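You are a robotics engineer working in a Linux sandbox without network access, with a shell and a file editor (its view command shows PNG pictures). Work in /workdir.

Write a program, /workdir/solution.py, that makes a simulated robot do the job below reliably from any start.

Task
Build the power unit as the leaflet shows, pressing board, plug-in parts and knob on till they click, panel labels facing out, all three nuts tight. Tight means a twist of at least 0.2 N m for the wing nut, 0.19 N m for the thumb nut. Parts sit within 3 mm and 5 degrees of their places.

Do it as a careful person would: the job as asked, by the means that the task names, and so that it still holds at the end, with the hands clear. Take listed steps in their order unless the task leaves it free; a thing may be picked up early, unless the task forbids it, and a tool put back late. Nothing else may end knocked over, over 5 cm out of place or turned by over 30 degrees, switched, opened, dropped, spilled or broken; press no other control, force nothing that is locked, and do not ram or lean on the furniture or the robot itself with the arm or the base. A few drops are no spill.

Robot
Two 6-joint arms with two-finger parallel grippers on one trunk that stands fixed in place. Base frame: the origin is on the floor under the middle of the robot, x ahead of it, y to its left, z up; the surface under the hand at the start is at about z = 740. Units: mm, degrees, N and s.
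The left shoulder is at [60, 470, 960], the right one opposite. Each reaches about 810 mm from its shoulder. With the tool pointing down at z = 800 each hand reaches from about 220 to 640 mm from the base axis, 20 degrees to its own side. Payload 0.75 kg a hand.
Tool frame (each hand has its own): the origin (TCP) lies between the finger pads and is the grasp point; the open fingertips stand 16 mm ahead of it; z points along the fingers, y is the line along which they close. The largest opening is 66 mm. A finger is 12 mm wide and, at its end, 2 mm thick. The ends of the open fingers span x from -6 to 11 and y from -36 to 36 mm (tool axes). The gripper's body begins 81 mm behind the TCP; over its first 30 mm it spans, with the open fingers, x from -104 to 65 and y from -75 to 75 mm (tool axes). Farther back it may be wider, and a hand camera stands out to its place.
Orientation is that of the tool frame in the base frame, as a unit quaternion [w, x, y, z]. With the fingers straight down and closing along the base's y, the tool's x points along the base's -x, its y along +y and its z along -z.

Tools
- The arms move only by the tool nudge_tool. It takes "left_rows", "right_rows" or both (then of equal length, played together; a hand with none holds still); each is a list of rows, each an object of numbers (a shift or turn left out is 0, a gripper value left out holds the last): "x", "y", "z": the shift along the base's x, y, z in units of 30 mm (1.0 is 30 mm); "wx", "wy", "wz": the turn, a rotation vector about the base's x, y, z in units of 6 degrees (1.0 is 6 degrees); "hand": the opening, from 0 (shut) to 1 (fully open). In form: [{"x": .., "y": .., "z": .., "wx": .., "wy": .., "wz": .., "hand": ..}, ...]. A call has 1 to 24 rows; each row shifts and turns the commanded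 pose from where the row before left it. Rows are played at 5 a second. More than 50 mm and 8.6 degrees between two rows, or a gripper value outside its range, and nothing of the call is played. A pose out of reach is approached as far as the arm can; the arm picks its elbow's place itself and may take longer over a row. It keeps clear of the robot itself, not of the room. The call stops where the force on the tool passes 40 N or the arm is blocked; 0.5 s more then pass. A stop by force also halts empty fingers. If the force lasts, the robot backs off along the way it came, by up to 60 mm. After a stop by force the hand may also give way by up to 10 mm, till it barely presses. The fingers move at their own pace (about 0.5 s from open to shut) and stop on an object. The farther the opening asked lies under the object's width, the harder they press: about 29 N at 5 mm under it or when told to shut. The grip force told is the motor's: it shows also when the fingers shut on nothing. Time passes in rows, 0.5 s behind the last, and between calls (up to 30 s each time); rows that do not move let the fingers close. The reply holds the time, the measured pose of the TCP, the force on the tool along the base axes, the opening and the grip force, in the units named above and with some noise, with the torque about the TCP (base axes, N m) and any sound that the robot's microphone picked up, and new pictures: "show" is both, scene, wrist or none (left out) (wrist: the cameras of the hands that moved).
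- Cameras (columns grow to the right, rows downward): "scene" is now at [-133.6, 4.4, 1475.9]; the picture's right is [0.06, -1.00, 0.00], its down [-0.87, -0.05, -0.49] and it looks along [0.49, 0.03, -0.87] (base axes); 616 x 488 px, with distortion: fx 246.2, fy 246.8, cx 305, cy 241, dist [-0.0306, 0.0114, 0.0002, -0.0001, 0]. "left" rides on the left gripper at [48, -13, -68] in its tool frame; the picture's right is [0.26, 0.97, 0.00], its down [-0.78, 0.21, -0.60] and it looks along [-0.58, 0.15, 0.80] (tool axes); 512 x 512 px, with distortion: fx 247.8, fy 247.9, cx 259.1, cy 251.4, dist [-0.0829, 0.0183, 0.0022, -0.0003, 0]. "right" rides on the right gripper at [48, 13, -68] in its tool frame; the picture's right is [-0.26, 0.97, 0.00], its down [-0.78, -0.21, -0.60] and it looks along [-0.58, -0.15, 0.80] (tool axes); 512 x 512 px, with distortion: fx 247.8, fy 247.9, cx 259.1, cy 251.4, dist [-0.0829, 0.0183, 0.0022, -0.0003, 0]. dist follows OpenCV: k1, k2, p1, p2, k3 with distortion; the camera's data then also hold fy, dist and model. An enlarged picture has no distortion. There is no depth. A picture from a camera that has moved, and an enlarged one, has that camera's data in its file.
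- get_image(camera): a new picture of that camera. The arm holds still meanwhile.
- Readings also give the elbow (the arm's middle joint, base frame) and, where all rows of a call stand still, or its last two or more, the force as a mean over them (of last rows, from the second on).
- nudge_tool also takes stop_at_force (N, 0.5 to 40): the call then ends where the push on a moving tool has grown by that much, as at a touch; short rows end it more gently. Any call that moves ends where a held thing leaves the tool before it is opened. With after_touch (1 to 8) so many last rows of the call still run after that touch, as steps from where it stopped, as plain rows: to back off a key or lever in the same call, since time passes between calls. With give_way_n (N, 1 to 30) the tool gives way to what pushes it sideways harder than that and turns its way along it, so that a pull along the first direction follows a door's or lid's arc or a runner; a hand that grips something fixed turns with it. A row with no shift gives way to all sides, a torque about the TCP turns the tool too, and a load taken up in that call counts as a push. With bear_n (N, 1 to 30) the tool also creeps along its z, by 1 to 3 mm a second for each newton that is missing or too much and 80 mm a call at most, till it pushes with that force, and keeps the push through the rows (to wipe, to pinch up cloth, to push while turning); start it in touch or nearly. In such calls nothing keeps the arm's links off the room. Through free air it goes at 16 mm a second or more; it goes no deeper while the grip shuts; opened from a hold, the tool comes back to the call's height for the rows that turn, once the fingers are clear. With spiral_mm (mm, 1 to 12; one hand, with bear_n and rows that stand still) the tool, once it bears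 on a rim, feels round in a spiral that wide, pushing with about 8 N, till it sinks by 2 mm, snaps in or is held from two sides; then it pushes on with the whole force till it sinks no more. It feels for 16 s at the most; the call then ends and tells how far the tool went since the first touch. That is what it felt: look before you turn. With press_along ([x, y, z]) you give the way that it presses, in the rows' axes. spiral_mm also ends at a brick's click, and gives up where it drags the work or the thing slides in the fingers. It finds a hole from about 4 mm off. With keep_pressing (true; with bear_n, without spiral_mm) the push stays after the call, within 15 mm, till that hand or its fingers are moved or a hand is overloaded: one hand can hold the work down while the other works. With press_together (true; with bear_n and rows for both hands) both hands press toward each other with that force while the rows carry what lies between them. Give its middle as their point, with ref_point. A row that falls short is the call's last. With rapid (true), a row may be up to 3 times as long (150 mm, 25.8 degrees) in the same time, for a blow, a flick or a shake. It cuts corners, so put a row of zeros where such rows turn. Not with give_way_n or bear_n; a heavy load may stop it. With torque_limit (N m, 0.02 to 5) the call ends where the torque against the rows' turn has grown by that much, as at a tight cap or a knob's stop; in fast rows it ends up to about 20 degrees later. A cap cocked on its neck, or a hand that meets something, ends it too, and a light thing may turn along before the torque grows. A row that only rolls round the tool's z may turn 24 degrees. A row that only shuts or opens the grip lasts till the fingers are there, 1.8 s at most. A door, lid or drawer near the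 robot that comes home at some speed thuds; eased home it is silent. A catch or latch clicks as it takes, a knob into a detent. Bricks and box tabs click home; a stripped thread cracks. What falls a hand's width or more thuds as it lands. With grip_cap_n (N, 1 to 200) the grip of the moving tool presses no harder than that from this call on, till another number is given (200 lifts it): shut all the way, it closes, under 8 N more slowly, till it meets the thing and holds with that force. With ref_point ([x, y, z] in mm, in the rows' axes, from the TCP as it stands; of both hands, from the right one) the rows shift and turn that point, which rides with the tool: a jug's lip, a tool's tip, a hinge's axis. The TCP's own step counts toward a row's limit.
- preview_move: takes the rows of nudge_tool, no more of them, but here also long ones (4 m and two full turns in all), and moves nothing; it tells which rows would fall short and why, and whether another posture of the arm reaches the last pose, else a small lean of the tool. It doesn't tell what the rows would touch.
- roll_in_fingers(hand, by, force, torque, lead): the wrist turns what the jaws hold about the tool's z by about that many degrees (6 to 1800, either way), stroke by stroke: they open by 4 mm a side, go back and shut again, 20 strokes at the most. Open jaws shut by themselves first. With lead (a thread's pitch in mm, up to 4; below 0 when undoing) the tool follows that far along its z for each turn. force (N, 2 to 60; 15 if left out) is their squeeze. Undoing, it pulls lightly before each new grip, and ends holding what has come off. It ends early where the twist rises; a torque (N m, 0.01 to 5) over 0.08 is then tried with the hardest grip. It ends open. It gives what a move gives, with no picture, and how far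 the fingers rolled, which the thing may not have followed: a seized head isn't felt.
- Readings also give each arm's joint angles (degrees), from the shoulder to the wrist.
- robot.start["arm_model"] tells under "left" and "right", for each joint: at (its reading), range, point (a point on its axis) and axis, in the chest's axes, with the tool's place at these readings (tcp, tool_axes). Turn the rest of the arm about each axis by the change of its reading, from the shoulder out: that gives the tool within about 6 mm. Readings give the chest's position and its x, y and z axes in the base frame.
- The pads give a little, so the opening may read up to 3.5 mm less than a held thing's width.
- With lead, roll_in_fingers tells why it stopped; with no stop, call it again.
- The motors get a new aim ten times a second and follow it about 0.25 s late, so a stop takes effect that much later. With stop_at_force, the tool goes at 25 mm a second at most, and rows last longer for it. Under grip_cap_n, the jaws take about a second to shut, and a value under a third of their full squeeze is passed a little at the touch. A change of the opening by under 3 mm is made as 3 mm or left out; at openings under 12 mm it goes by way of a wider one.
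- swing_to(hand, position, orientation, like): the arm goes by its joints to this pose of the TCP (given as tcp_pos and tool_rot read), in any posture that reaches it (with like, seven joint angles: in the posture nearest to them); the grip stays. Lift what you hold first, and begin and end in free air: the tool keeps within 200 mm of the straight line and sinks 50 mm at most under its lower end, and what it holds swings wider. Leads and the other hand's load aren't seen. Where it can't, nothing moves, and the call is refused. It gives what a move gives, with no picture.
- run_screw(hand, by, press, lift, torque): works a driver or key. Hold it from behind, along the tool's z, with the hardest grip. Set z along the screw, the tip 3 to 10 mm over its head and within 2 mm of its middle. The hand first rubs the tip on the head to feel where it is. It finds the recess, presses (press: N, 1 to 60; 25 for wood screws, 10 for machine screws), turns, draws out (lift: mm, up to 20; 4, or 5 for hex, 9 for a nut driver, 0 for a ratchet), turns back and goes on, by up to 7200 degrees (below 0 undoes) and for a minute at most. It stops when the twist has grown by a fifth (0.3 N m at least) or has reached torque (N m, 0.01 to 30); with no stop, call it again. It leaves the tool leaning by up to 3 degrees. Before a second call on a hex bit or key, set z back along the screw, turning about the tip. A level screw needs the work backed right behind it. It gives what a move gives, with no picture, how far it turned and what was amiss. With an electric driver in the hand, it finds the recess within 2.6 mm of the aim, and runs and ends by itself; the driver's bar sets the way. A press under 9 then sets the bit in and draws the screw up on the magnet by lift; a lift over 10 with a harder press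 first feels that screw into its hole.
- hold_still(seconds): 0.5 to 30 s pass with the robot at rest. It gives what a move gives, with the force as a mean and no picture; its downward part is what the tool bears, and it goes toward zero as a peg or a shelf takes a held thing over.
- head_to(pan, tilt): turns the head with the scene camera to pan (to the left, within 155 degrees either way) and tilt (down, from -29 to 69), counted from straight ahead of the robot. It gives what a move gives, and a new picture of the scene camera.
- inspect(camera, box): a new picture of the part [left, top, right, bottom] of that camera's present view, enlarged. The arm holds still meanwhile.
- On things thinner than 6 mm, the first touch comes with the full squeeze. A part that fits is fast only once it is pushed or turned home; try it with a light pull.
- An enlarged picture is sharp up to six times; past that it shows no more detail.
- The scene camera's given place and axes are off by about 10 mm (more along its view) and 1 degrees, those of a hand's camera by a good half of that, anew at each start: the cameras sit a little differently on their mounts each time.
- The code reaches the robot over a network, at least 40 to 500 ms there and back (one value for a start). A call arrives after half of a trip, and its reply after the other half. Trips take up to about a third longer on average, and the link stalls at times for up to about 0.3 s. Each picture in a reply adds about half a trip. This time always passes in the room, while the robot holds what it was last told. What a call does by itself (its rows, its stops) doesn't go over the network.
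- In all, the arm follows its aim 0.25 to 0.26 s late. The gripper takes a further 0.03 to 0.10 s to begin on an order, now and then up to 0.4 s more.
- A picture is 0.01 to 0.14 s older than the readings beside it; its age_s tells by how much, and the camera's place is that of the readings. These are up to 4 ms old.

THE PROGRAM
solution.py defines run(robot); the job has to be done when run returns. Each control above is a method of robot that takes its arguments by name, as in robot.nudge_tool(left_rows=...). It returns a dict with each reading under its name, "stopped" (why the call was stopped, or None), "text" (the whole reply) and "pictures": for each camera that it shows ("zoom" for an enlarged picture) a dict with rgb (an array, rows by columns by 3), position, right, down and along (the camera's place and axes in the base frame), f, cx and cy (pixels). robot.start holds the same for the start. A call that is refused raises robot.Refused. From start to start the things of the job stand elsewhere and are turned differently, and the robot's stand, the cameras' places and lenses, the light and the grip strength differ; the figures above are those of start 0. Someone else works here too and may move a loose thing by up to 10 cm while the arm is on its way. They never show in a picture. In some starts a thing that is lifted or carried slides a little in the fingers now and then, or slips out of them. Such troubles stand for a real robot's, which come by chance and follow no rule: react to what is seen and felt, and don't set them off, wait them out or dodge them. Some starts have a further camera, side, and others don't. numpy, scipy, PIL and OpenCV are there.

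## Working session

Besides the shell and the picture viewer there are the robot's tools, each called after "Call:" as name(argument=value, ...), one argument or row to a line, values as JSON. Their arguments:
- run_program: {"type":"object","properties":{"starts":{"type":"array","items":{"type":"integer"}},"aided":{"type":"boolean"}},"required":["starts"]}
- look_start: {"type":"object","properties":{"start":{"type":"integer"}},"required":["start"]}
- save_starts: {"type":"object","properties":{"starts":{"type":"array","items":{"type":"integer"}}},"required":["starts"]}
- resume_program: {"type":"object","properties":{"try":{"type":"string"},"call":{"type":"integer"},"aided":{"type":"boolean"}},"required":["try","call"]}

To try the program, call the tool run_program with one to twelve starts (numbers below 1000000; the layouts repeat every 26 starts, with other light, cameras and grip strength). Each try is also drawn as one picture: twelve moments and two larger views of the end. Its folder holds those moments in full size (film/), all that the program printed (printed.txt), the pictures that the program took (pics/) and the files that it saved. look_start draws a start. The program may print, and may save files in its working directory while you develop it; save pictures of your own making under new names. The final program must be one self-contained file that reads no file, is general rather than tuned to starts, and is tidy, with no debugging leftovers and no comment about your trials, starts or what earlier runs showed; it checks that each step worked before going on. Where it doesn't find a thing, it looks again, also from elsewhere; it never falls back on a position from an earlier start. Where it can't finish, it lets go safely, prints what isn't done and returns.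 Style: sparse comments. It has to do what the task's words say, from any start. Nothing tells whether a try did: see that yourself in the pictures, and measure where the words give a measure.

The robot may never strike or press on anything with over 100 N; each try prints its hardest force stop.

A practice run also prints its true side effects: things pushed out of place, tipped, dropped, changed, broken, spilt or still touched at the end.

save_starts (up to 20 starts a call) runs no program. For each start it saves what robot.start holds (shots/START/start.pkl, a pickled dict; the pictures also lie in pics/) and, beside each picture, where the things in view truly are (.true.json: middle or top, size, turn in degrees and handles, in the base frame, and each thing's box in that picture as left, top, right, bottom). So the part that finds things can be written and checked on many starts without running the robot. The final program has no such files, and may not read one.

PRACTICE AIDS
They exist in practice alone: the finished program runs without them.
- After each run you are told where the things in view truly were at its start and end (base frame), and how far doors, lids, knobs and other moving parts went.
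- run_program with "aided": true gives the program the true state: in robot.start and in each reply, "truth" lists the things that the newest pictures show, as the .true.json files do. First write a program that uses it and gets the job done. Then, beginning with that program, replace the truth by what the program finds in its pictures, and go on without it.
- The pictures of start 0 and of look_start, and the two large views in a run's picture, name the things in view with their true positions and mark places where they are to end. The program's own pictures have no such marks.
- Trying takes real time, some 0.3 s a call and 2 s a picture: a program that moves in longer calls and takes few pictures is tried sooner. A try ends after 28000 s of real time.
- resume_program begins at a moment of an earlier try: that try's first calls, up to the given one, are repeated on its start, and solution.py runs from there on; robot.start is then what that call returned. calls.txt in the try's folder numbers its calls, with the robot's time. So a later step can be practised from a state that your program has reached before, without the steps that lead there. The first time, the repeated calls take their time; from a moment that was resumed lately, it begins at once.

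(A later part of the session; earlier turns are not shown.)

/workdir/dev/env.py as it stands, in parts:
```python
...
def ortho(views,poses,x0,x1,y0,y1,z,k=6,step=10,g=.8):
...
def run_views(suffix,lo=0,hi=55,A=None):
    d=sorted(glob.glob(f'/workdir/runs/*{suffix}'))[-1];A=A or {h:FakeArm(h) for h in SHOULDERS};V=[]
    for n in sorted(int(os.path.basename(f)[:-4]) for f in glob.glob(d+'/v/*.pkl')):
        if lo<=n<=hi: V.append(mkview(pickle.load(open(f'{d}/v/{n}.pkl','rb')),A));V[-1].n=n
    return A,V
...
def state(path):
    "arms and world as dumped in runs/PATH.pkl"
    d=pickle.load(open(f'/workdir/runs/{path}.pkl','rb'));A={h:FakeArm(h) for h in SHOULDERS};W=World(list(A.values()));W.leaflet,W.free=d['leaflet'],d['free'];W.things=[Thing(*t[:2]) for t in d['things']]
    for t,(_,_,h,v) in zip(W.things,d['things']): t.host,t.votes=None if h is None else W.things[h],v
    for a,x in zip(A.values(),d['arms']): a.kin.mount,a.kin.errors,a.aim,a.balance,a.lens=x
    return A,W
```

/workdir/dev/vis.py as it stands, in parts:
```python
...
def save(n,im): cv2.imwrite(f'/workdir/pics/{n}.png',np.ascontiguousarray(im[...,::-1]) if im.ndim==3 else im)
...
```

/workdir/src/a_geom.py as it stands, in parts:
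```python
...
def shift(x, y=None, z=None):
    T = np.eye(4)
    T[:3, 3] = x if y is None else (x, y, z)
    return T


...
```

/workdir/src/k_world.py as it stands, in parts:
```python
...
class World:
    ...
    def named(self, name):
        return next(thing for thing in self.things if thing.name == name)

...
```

View /workdir/pics/c1.png

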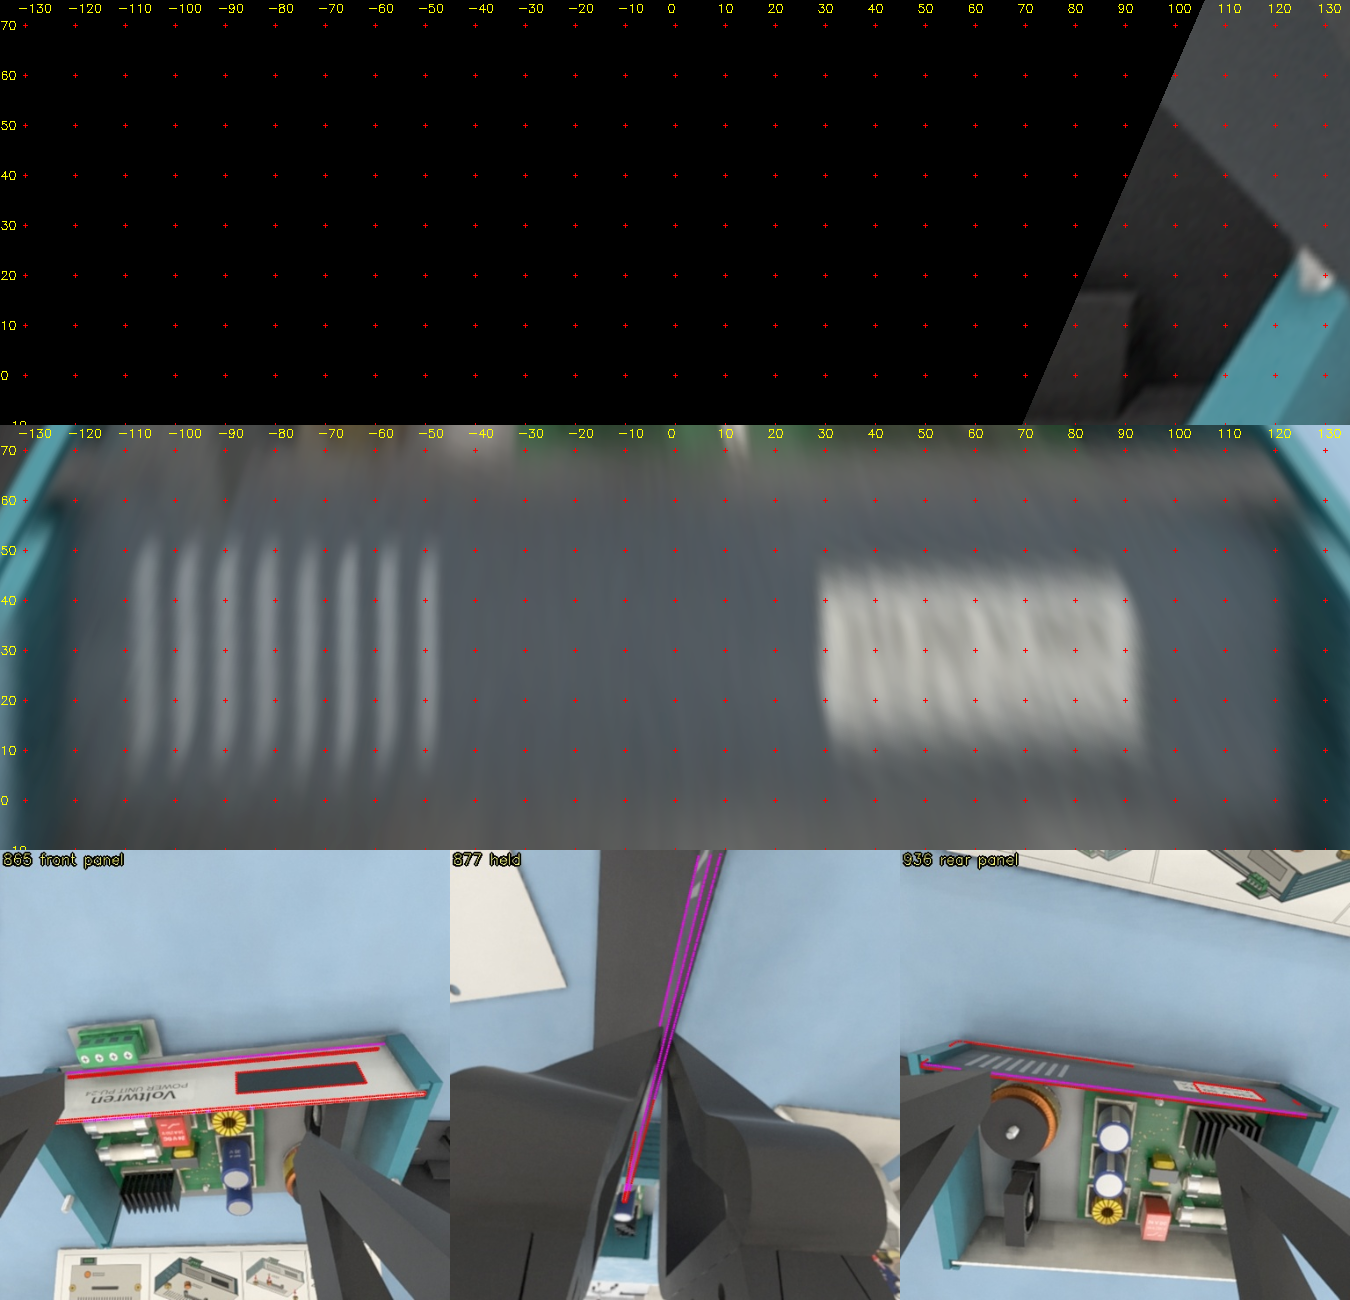

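```bash
cd /workdir && cat > /tmp/t.py <<'E'
exec(open('/workdir/dev/env.py').read())
A,W=state('033_start18/state865');_,V=run_views('033_start18',865,940,A);n=[v.n for v in V];V={v.n:v for v in V}
P=shift(-.3,-.7,.7)@W.named('rear panel').pose
save('c1',ortho([V[867]],[P@rx(90*DEG)],-135,135,-10,75,-1,k=5))
E
python3 /tmp/t.py
```

```text
(no output)
```

View /workdir/pics/c1.png

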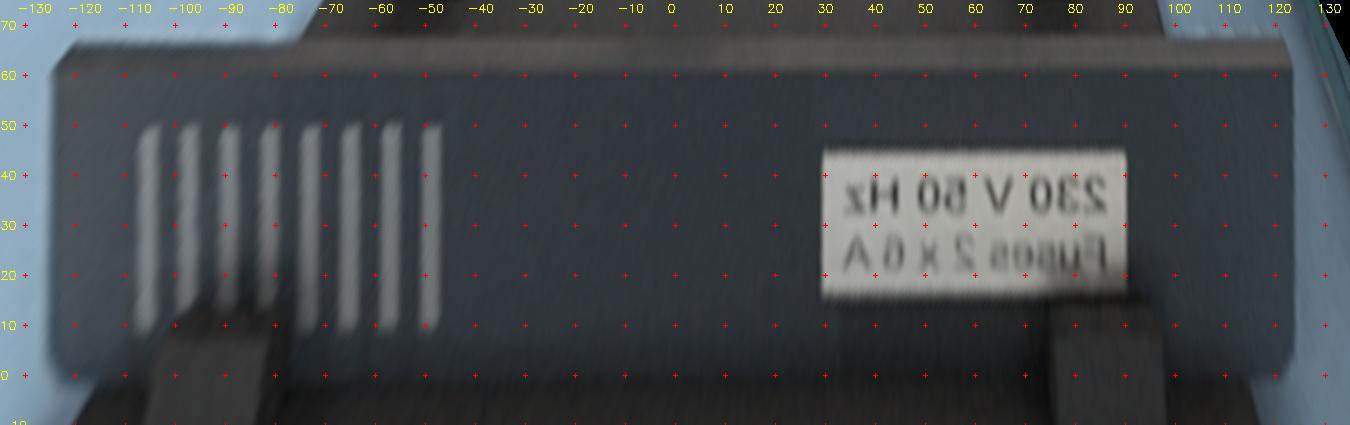

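```bash
cd /workdir && ls src dev && wc -l src/*.py
```

```text
dev:
F.pkl
F2.pkl
K18.pkl
K4.pkl
K8.pkl
KB18.pkl
KB4.pkl
KB8.pkl
Pboard.pkl
Pch.pkl
Pch2.pkl
Pch3.pkl
Plid.pkl
S18.pkl
S18b.pkl
W0.pkl
W1.pkl
W12.pkl
W18.pkl
W20.pkl
W24.pkl
W4.pkl
W5.pkl
W9.pkl
__pycache__
c1.py
c2.py
cal1.pkl
cal12.pkl
cal18.pkl
cal20.pkl
cal24.pkl
cal4.pkl
cal5.pkl
cal9.pkl
d1.py
d2.py
d3.py
d4.py
d5.py
ed.py
env.py
f1.py
f2.py
found1.pkl
found12.pkl
found18.pkl
found20.pkl
found24.pkl
found4.pkl
found5.pkl
found9.pkl
go.sh
harness.py
j1.py
j2.py
j3.py
j4.py
j5.py
k1.py
k10.py
k11.py
k2.py
k3.py
k4.py
k5.py
k6.py
k7.py
k8.py
k9.py
kin0.py
l1.py
lg.sh
lint.py
ls.sh
m1.py
m2.py
m3.py
m4.py
nut.py
p1.py
p2.py
p3.py
p4.py
pp.sh
s1.py
s2.py
s3.py
s4.py
s5.py
sheet.py
show.py
t1.py
t2.py
t3.py
top.py
try1.py
v1.py
v2.py
v3.py
v4.py
v5.py
v6.py
vis.py
w1.py
w2.py

src:
a_geom.py
b_shape.py
c_parts.py
d_vision.py
e_arm.py
f_motion.py
g_calibrate.py
h_find.py
i_things.py
j_plan.py
k_world.py
m_build.py
n_job.py
   105 src/a_geom.py
   127 src/b_shape.py
   165 src/c_parts.py
   218 src/d_vision.py
   107 src/e_arm.py
   245 src/f_motion.py
    97 src/g_calibrate.py
   244 src/h_find.py
   186 src/i_things.py
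   156 src/j_plan.py
   316 src/k_world.py
   240 src/m_build.py
   136 src/n_job.py
  2342 total
```

```bash
cd /workdir && cat src/a_geom.py src/b_shape.py src/c_parts.py
```

```text
"""Builds the power unit of the leaflet, guided by the hand cameras. Units: mm, N, radians."""
import copy
import os
from collections import namedtuple
from contextlib import suppress
from itertools import combinations, compress, cycle, product

os.environ.setdefault("OPENBLAS_NUM_THREADS", "1")

import cv2
import numpy as np
from scipy.spatial import ConvexHull, KDTree
from scipy.spatial.transform import Rotation

cv2.setNumThreads(1)

DEG = np.pi / 180
BENCH = 740.0
UP = np.array([0.0, 0.0, 1.0])
norm = np.linalg.norm


# ---------------------------------------------------------------- poses (4 x 4 matrices)

def shift(x, y=None, z=None):
    T = np.eye(4)
    T[:3, 3] = x if y is None else (x, y, z)
    return T


def turn(vector):
    T = np.eye(4)
    T[:3, :3] = cv2.Rodrigues(np.array(vector, float))[0]
    return T


def rx(a):
    return turn((a, 0, 0))


def ry(a):
    return turn((0, a, 0))


def rz(a):
    return turn((0, 0, a))


def inv(T):
    out = np.eye(4)
    out[:3, :3] = T[:3, :3].T
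    out[:3, 3] = -T[:3, 3] @ T[:3, :3]
    return out


def apply(T, points):
    return np.asarray(points, float) @ T[:3, :3].T + T[:3, 3]


def posed(poses, points):
    return points @ np.swapaxes(poses[..., :3, :3], -1, -2) + poses[..., None, :3, 3]


def raised(T, height):
    return shift(0, 0, height) @ T


def rotvec(T):
    return cv2.Rodrigues(np.ascontiguousarray(T[:3, :3]))[0].ravel()


def moved(T, d):
    """T shifted by d[:3] and turned about its own origin by d[3:], both in the outer axes."""
    out = turn(d[3:]) @ T
    out[:3, 3] = T[:3, 3] + d[:3]
    return out


def offset(A, B):
    """The d for which moved(A, d) is B."""
    return np.r_[B[:3, 3] - A[:3, 3], rotvec(B[:3, :3] @ A[:3, :3].T)]


def about(point, T):
    return shift(point) @ T @ shift(-np.asarray(point, float))


def heading(v):
    return np.arctan2(v[1], v[0])


def plumb(T):
    return shift(T[:3, 3]) @ rz(heading(T[:, 0]))


def wrap(a):
    return (a + np.pi) % (2 * np.pi) - np.pi


def unit(v):
    return v / (norm(v, axis=-1, keepdims=True) + 1e-12)


def skew(v):
    return np.array([[0, -v[2], v[1]], [v[2], 0, -v[0]], [-v[1], v[0], 0]])


# ---------------------------------------------------------------- shapes made of convex solids

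PALETTE = dict(
    bench=(110, 140, 170), black=(42, 42, 44), white=(205, 203, 195), metal=(170, 170, 170),
    grey=(122, 124, 124), teal=(45, 110, 125), pcb=(40, 100, 50), cream=(200, 190, 165),
    pink=(210, 125, 145), yellow=(215, 180, 35), copper=(150, 75, 25), navy=(35, 52, 135),
    red=(220, 45, 35), green=(50, 160, 80), orange=(235, 120, 30), brass=(165, 135, 50),
    ink=(65, 65, 65), finger=(40, 40, 40), gold=(190, 150, 60))
COLOUR = {name: i for i, name in enumerate(PALETTE)}
OPPONENT = np.array([[0.4, 0.4, 0.2], [1.3, -1.3, 0], [0.65, 0.65, -1.3]], np.float32) / 255
LOOKS = np.array(list(PALETTE.values()), np.float32) @ OPPONENT.T


class Solid:
    """A convex solid between two polygons. Only its edges named in `use` are looked for:
    b(ottom), t(op), s(ide)."""

    def __init__(self, bottom, top, colour, use="bts"):
        self.bottom, self.top = np.array(bottom, float), np.array(top, float)
        self.colour, self.use = colour, use

    def at(self, T):
        return Solid(apply(T, self.bottom), apply(T, self.top), self.colour, self.use)


def prism(outline, z0, z1, colour, use="bts", top=None):
    low, high = np.array(outline, float), np.array(outline if top is None else top, float)
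    return Solid(np.c_[low, np.full(len(low), z0)], np.c_[high, np.full(len(low), z1)], colour, use)


def rect(w, d, x=0.0, y=0.0):
    return np.array([(-w, -d), (w, -d), (w, d), (-w, d)]) / 2 + (x, y)


def circle(r, x=0.0, y=0.0):
    n = 32 if r > 17 else 24 if r > 5.2 else 14
    a = np.arange(n) * 2 * np.pi / n
    return np.c_[np.cos(a), np.sin(a)] * r * (1 + 3.3 / n ** 2) + (x, y)


def keyed(w, d, cut):
    a, b = w / 2, d / 2
    return [(-a, -b), (a, -b), (a, b - cut), (a - cut, b), (-a, b)]


def blunted(w, d, cut):
    a, b = w / 2, d / 2
    half = np.array([(cut - a, -b), (a - cut, -b), (a, cut - b), (a, b - cut)])
    return np.vstack([half, -half])


def block(x0, x1, y0, y1, z0, z1, colour, use="bts"):
    return prism([(x0, y0), (x1, y0), (x1, y1), (x0, y1)], z0, z1, colour, use)


class Shape:
    def __init__(self, solids):
        self.solids = solids
        planes, first, colours, edges, balls = [], [], [], [], []
        for s in solids:
            lo, hi, n, k = s.bottom, s.top, len(s.bottom), len(colours)
            lo2, hi2 = np.roll(lo, -1, 0), np.roll(hi, -1, 0)
            normals = unit(np.vstack([np.cross(hi2 - lo, hi - lo2),
                                      np.cross(lo, lo2).sum(0), np.cross(hi, hi2).sum(0)]))
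            through = np.vstack([(lo + lo2 + hi + hi2) / 4, lo.mean(0), hi.mean(0)])
            middle = through[-2:].mean(0)
            normals *= np.sign(((through - middle) * normals).sum(1))[:, None]
            planes.append(np.c_[normals, -(normals * through).sum(1)])
            first.append(k)
            colours += [COLOUR[s.colour]] * (n + 2)
            balls.append(np.r_[middle, norm(np.vstack([lo, hi]) - middle, axis=1).max()])
            for i in range(n):
                if "b" in s.use:
                    edges.append((*lo[i], *lo2[i], k + i, k + n, 0))
                if "t" in s.use:
                    edges.append((*hi[i], *hi2[i], k + i, k + n + 1, 0))
                if "s" in s.use:
                    edges.append((*lo[i], *hi[i], k + i, k + (i - 1) % n, n > 10))
        self.planes = np.vstack(planes)
        self.first = np.r_[first, len(colours)]
        self.colours, self.balls = np.array(colours), np.array(balls)
        edges = np.array(edges).reshape(-1, 9)
        self.a, self.b = edges[:, :3], edges[:, 3:6]
        self.faces, self.smooth = edges[:, 6:8].astype(int), edges[:, 8] > 0
        self.corners = np.vstack([np.vstack([s.bottom, s.top]) for s in solids])
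        self.low, self.high = self.corners.min(0), self.corners.max(0)
        self.middle = (self.low + self.high) / 2
        self.radius = norm(self.corners - self.middle, axis=1).max()

    def cast(self, origin, rays):
        """Distance along each unit ray to the shape, and the face that it meets."""
        depth, face = np.full(len(rays), np.inf), np.zeros(len(rays), int)
        to = self.balls[:, :3] - origin
        near = (to * to).sum(1)[:, None] - (to @ rays.T) ** 2 < self.balls[:, 3:] ** 2
        height = self.planes[:, :3] @ origin + self.planes[:, 3]
        for s in np.flatnonzero(near.any(1)):
            i, own = np.flatnonzero(near[s]), slice(self.first[s], self.first[s + 1])
            slope = rays[i] @ self.planes[own, :3].T + 1e-12
            t = -height[own] / slope
            entering = np.where(slope < 0, t, -np.inf)
            enter = entering.max(1)
            hit = (enter < np.where(slope > 0, t, np.inf).min(1)) & (enter > 0) & (enter < depth[i])
            depth[i[hit]], face[i[hit]] = enter[hit], entering[hit].argmax(1) + own.start
        return depth, face

    def distance(self, points):
        """A lower bound of each point's distance from the shape; negative inside."""
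        height = points @ self.planes[:, :3].T + self.planes[:, 3]
        return np.maximum.reduceat(height, self.first[:-1], axis=1).min(1)


def cast(bodies, origin, rays):
    """Depth, colour, normal and body index where the rays meet the (shape, pose) bodies."""
    depth, colour = np.full(len(rays), np.inf), np.zeros(len(rays), int)
    normal, who = np.tile(UP, (len(rays), 1)), np.full(len(rays), -1)
    for k, (shape, T) in enumerate(bodies):
        to = apply(T, shape.middle) - origin
        i = np.flatnonzero(to @ to - (rays @ to) ** 2 < shape.radius ** 2)
        if len(i):
            d, face = shape.cast(apply(inv(T), origin), rays[i] @ T[:3, :3])
            hit = d < depth[i]
            i, face = i[hit], face[hit]
            depth[i], colour[i], who[i] = d[hit], shape.colours[face], k
            normal[i] = shape.planes[face, :3] @ T[:3, :3].T
    return depth, colour, normal, who


# ---------------------------------------------------------------- the parts
# Each stands on z = 0 as it sits in the unit: x along the unit, -y its front, keyed corner at +x +y.

def rod(r, z0, z1, colour, use="bts", x=0.0, y=0.0, r_top=None):
    outline = circle(r)
    return prism(outline + (x, y), z0, z1, colour, use, outline * (r_top or r) / r + (x, y))


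def spot(outline, z, colour):
    return prism(outline, z, z + 0.05, colour, "t")


def socket(x, y, w, d, z0, z1, colour, cut=0.0):
    a, b = w / 2 + 0.45, d / 2 + 0.45
    section = [(0, z0), (2.55, z0), (2.55, z1), (1.2, z1), (0, z1 - 1.2)]
    mitres = [[(s * (a + out), t * (b + out), z) for out, z in section]
              for s, t in ((1, 1), (-1, 1), (-1, -1), (1, -1))]
    walls = [Solid(mitres[i - 1], mitres[i], colour, "s") for i in range(4)]
    if cut:
        walls.append(prism([(a, b), (a - cut, b), (a, b - cut)], z0, z1 - 1.2, colour))
    return [s.at(shift(x, y, 0)) for s in walls]


def plug(w, d, cut, colour):
    tabs = [block(s * (w / 2 + 0.05), s * (w / 2 - 8), -2, 2, -0.05, 3, "metal") for s in (-1, 1)]
    return [prism(keyed(w, d, cut), 0, 7, colour), *tabs]


def chassis_solids():
    side = [block(120, 132, -73.5, 73.5, 0, 67.9, "teal"), block(125, 132, -82, 82, 0, 67.9, "teal"),
            block(120, 125, 76.5, 82, 0, 67.9, "teal", "bs"), block(120, 125, -82, -76.5, 0, 67.9, "teal", "bs"),
            rod(3, 68, 81.5, "white", "bs", 126), rod(3, 81.5, 83, "white", "ts", 126, 0, 2)]
    posts = [(-28, 56), (-28, -56), (108, 56), (40, 0), (24, 57), (108, -57)]
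    return [block(-124, 124, -81.8, 81.8, 0, 6, "grey"), block(38.3, 101.6, -109.8, -81, 0, 6, "grey"),
            *side, *[s.at(rz(np.pi)) for s in side],
            rod(3, 6, 44, "metal", "", -80, 34), rod(3, 44, 57.5, "metal", "s", -80, 34),
            rod(3, 57.5, 59, "metal", "ts", -80, 34, 2),
            *[rod(4.5, 6, 10.85, "white", "bts", x, y) for x, y in posts],
            *[rod(2.6, 11, 20, "white", "", x, y, 1.5) for x, y in posts[4:]],
            *socket(-80, -40, 15, 50, 6, 22, "black"), *socket(70, -98, 40, 14, 6, 12, "green", 4)]


def board_solids():
    solids = [prism(rect(150, 124), 0, 2, "pcb"), spot(rect(44, 24, 34, 40), 2.2, "pink"),
              prism(rect(22, 12, -4.7, 2), 2, 24, "black"), prism(blunted(14, 22, 2) + (-4.7, 2), 4, 19.3, "yellow"),
              *socket(-50, 40, 26, 26, 2, 8, "cream", 5), *socket(-50, 2, 26, 26, 2, 8, "cream", 5),
              *socket(-48, -38, 32, 28, 2, 8, "cream", 5), *socket(-6, -42, 22, 30, 2, 8, "cream", 5),
              *socket(34, 40, 50, 30, 2, 8, "cream")]
    for y in (-8, -40):
        for s in (-1, 1):
            solids += [prism(rect(9, 14, 43 + s * 19.5, y), 2, 7, "metal", "t"),
                       prism(rect(2.4, 12, 43 + s * 27.2, y), 2, 14.6, "cream"),
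                       *[prism(rect(9, 1.6, 43 + s * 19.5, y + t * 7.6), 2, 21, "metal", "",
                               rect(9, 1.6, 43 + s * 19.5, y + t * 9.4)) for t in (-1, 1)]]
    return solids


def lid_solids():
    return [prism(rect(268, 164), 0, 2, "white"),
            *[spot(rect(3.3, 36, x, 50), 2.1, "ink") for x in range(-100, 101, 10)],
            *[spot(circle(3.7, x), 2, "metal") for x in (-126, 126)],
            prism(blunted(104, 13, 2), 20, 24, "black"), prism(rect(100, 9), 24, 26, "black", ""),
            *[prism(rect(11, 11, x), 2, 20, "black", "") for x in (-45, 45)],
            rod(7.3, 2, 3.5, "grey", "", 70, -48), rod(3, 3.5, 16.5, "metal", "", 70, -48)]


def capacitor_solids():
    return [*plug(26, 26, 5, "black"), rod(11.87, 7, 42, "navy", "bs"), rod(11.87, 42, 43, "navy", r_top=10.9),
            spot(circle(9.5), 43.2, "metal"), block(-3.1, 3.1, 10, 12.1, 7, 41.5, "white")]


def relay_solids():
    return [*plug(22, 30, 5, "black"), prism(rect(19.9, 27.8), 7, 31.3, "red", "bs"),
            prism(rect(19.9, 27.8), 31.3, 32.3, "red", top=rect(18, 26))]


def terminal_solids():
    places = (-15, -5, 5, 15)
    return [*plug(40, 14, 4, "green"), prism(rect(39.8, 13.7), 7.6, 23.2, "green", "bs"),
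            prism(rect(39.8, 13.7), 23.2, 24.2, "green", top=rect(38, 12)),
            *[spot(circle(2.7, x), 24.5, "white") for x in places],
            *[spot(rect(6, 6.5, x, 14.5), 6.9, "ink").at(rx(90 * DEG)) for x in places]]


def wing_nut_solids():
    wing = prism([(6.3, 1), (17, 5.1), (17, 14), (10.1, 14), (6.3, 9)], -1.9, 1.9, "metal")
    return [rod(7.1, 0, 9, "metal"), spot(circle(3.35), 9, "grey"),
            wing.at(rx(90 * DEG)), wing.at(rz(np.pi) @ rx(90 * DEG))]


def fuse_solids():
    cap = [rod(7.07, 15.5, 25.1, "metal", "bs"), rod(7.07, 25.1, 25.6, "metal", "ts", r_top=6.6)]
    along_z = [rod(7, -15.5, 15.5, "white", "s"), *cap, *[s.at(rx(np.pi)) for s in cap]]
    return [s.at(shift(0, 0, 7.1) @ ry(90 * DEG)) for s in along_z]


def panel_solids(colour, prints):
    plate = prism([(-121, 0), (121, 0), (124, 3), (124, 61.5), (-124, 61.5), (-124, 3)], -1, 1, colour)
    return [s.at(rx(90 * DEG)) for s in (plate, *prints)]


def stand_solids(length, width, x, y, gap, clip, height):
    return [prism(rect(length, width), 0, 4, "black"),
            *[prism(rect(clip, 3, i * x, j * y + k * gap), 4, height, "black", "")
              for i, j, k in product((-1, 1), repeat=3)]]


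LEAFLET_LEAN = 60 * DEG
SHAPES = {name: Shape(solids) for name, solids in {
    "chassis": chassis_solids(),
    "stud": [rod(3, 0, 13, "white")],
    "board": board_solids(),
    "lid": lid_solids(),
    "seat": [rod(27, 0, 3, "white"), rod(9.9, 3, 15, "white"), spot(circle(3.4), 15, "grey")],
    "transformer": [rod(23, 0, 3, "copper", "", r_top=26.3), rod(26.3, 3, 7.7, "copper", "s"), rod(27.3, 7.7, 21.2, "yellow"),
                    rod(26.15, 21.2, 28.5, "copper", "ts"), spot(circle(11.7), 28.5, "black")],
    "disc": [rod(23, 0, 9, "black"), spot(circle(3.4), 9, "ink")],
    "wing nut": wing_nut_solids(),
    "choke": [*plug(32, 28, 5, "black"), rod(12.6, 7, 20.5, "yellow"), spot(circle(5.7), 20.5, "copper")],
    "capacitor": capacitor_solids(),
    "heat sink": [prism(rect(50, 30), 0, 6, "black", "bs"),
                  *[prism(rect(1.6, 30, 6.05 * k), 6, 31.8, "black", "ts" if abs(k) == 4 else "") for k in range(-4, 5)]],
    "relay": relay_solids(),
    "fuse": fuse_solids(),
    "terminal block": terminal_solids(),
    "fan": [prism(rect(15, 50), 0, 50, "black"), spot(rect(8, 16, -25), 7.5, "white").at(ry(90 * DEG))],
    "front panel": panel_solids("white", [spot(rect(80, 25.5, -55, 34.7), 1.1, "black"),
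                                          spot(rect(228, 3.2, 0, 7), 1.1, "teal")]),
    "rear panel": panel_solids("black", [prism(rect(50, 24, 70, 32), -1.1, -1, "white", "b"),
                                         *[prism(rect(3.5, 38, x, 32), -1.1, 1.1, "grey", "")
                                           for x in range(-104, -47, 8)]]),
    "knob": [rod(12.1, 0, 17, "orange")],
    "thumb nut": [rod(7, 0, 2.5, "brass", ""), rod(12.6, 2.5, 13, "brass"), spot(circle(3.35), 13, "ink")],
    "rack": stand_solids(230, 66, 84, 20, 4.5, 20, 18),
    "fuse holder": stand_solids(84, 70, 19.5, 18, 9, 9, 17),
    "leaflet": [block(0, 350, -215, 215, -3, 0, "white").at(ry(-LEAFLET_LEAN))],
}.items()}


def finger_solids(side):
    """A finger in tool axes when shut: a triangular frame whose tip alone touches a held thing."""
    def slab(outline, use, thick=1.65, taper=0.377):
        x, z = np.array(outline, float).T
        return Solid(np.c_[x, side * (0.04 + 0.101 * (TIP - z)), z],
                     np.c_[x, side * (thick + taper * (TIP - z)), z], "finger", use)

    def rail(x, slope):
        return lambda z: (x + slope * (TIP - z), z)

    A, a, b, B = rail(-1.28, -0.364), rail(8.02, -0.35), rail(-0.55, 0.18), rail(8.68, 0.218)
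    return [slab([A(TIP), B(TIP), B(-0.2), A(-0.2)], "bts"),
            slab([A(-0.2), a(-0.2), a(-26), A(-26)], "bt"), slab([b(-0.2), B(-0.2), B(-26), b(-26)], "bt"),
            slab([A(-26), a(-26), a(-52), A(-52)], "b"), slab([b(-26), B(-26), B(-38), b(-40)], ""),
            slab([b(-40), B(-36), (29, -46), (30.5, -54), (21, -59), (20, -49)], "", 9, 0.28),
            slab([A(-52), (21, -55), (21, -75), (-24, -75)], "", 21, 0.1)]


TIP = 16.0
FINGERS = {side: Shape(finger_solids(side)) for side in (-1, 1)}


def finger_bodies(tool, width):
    return [(shape, tool @ shift(0, side * width / 2, 0)) for side, shape in FINGERS.items()]
```

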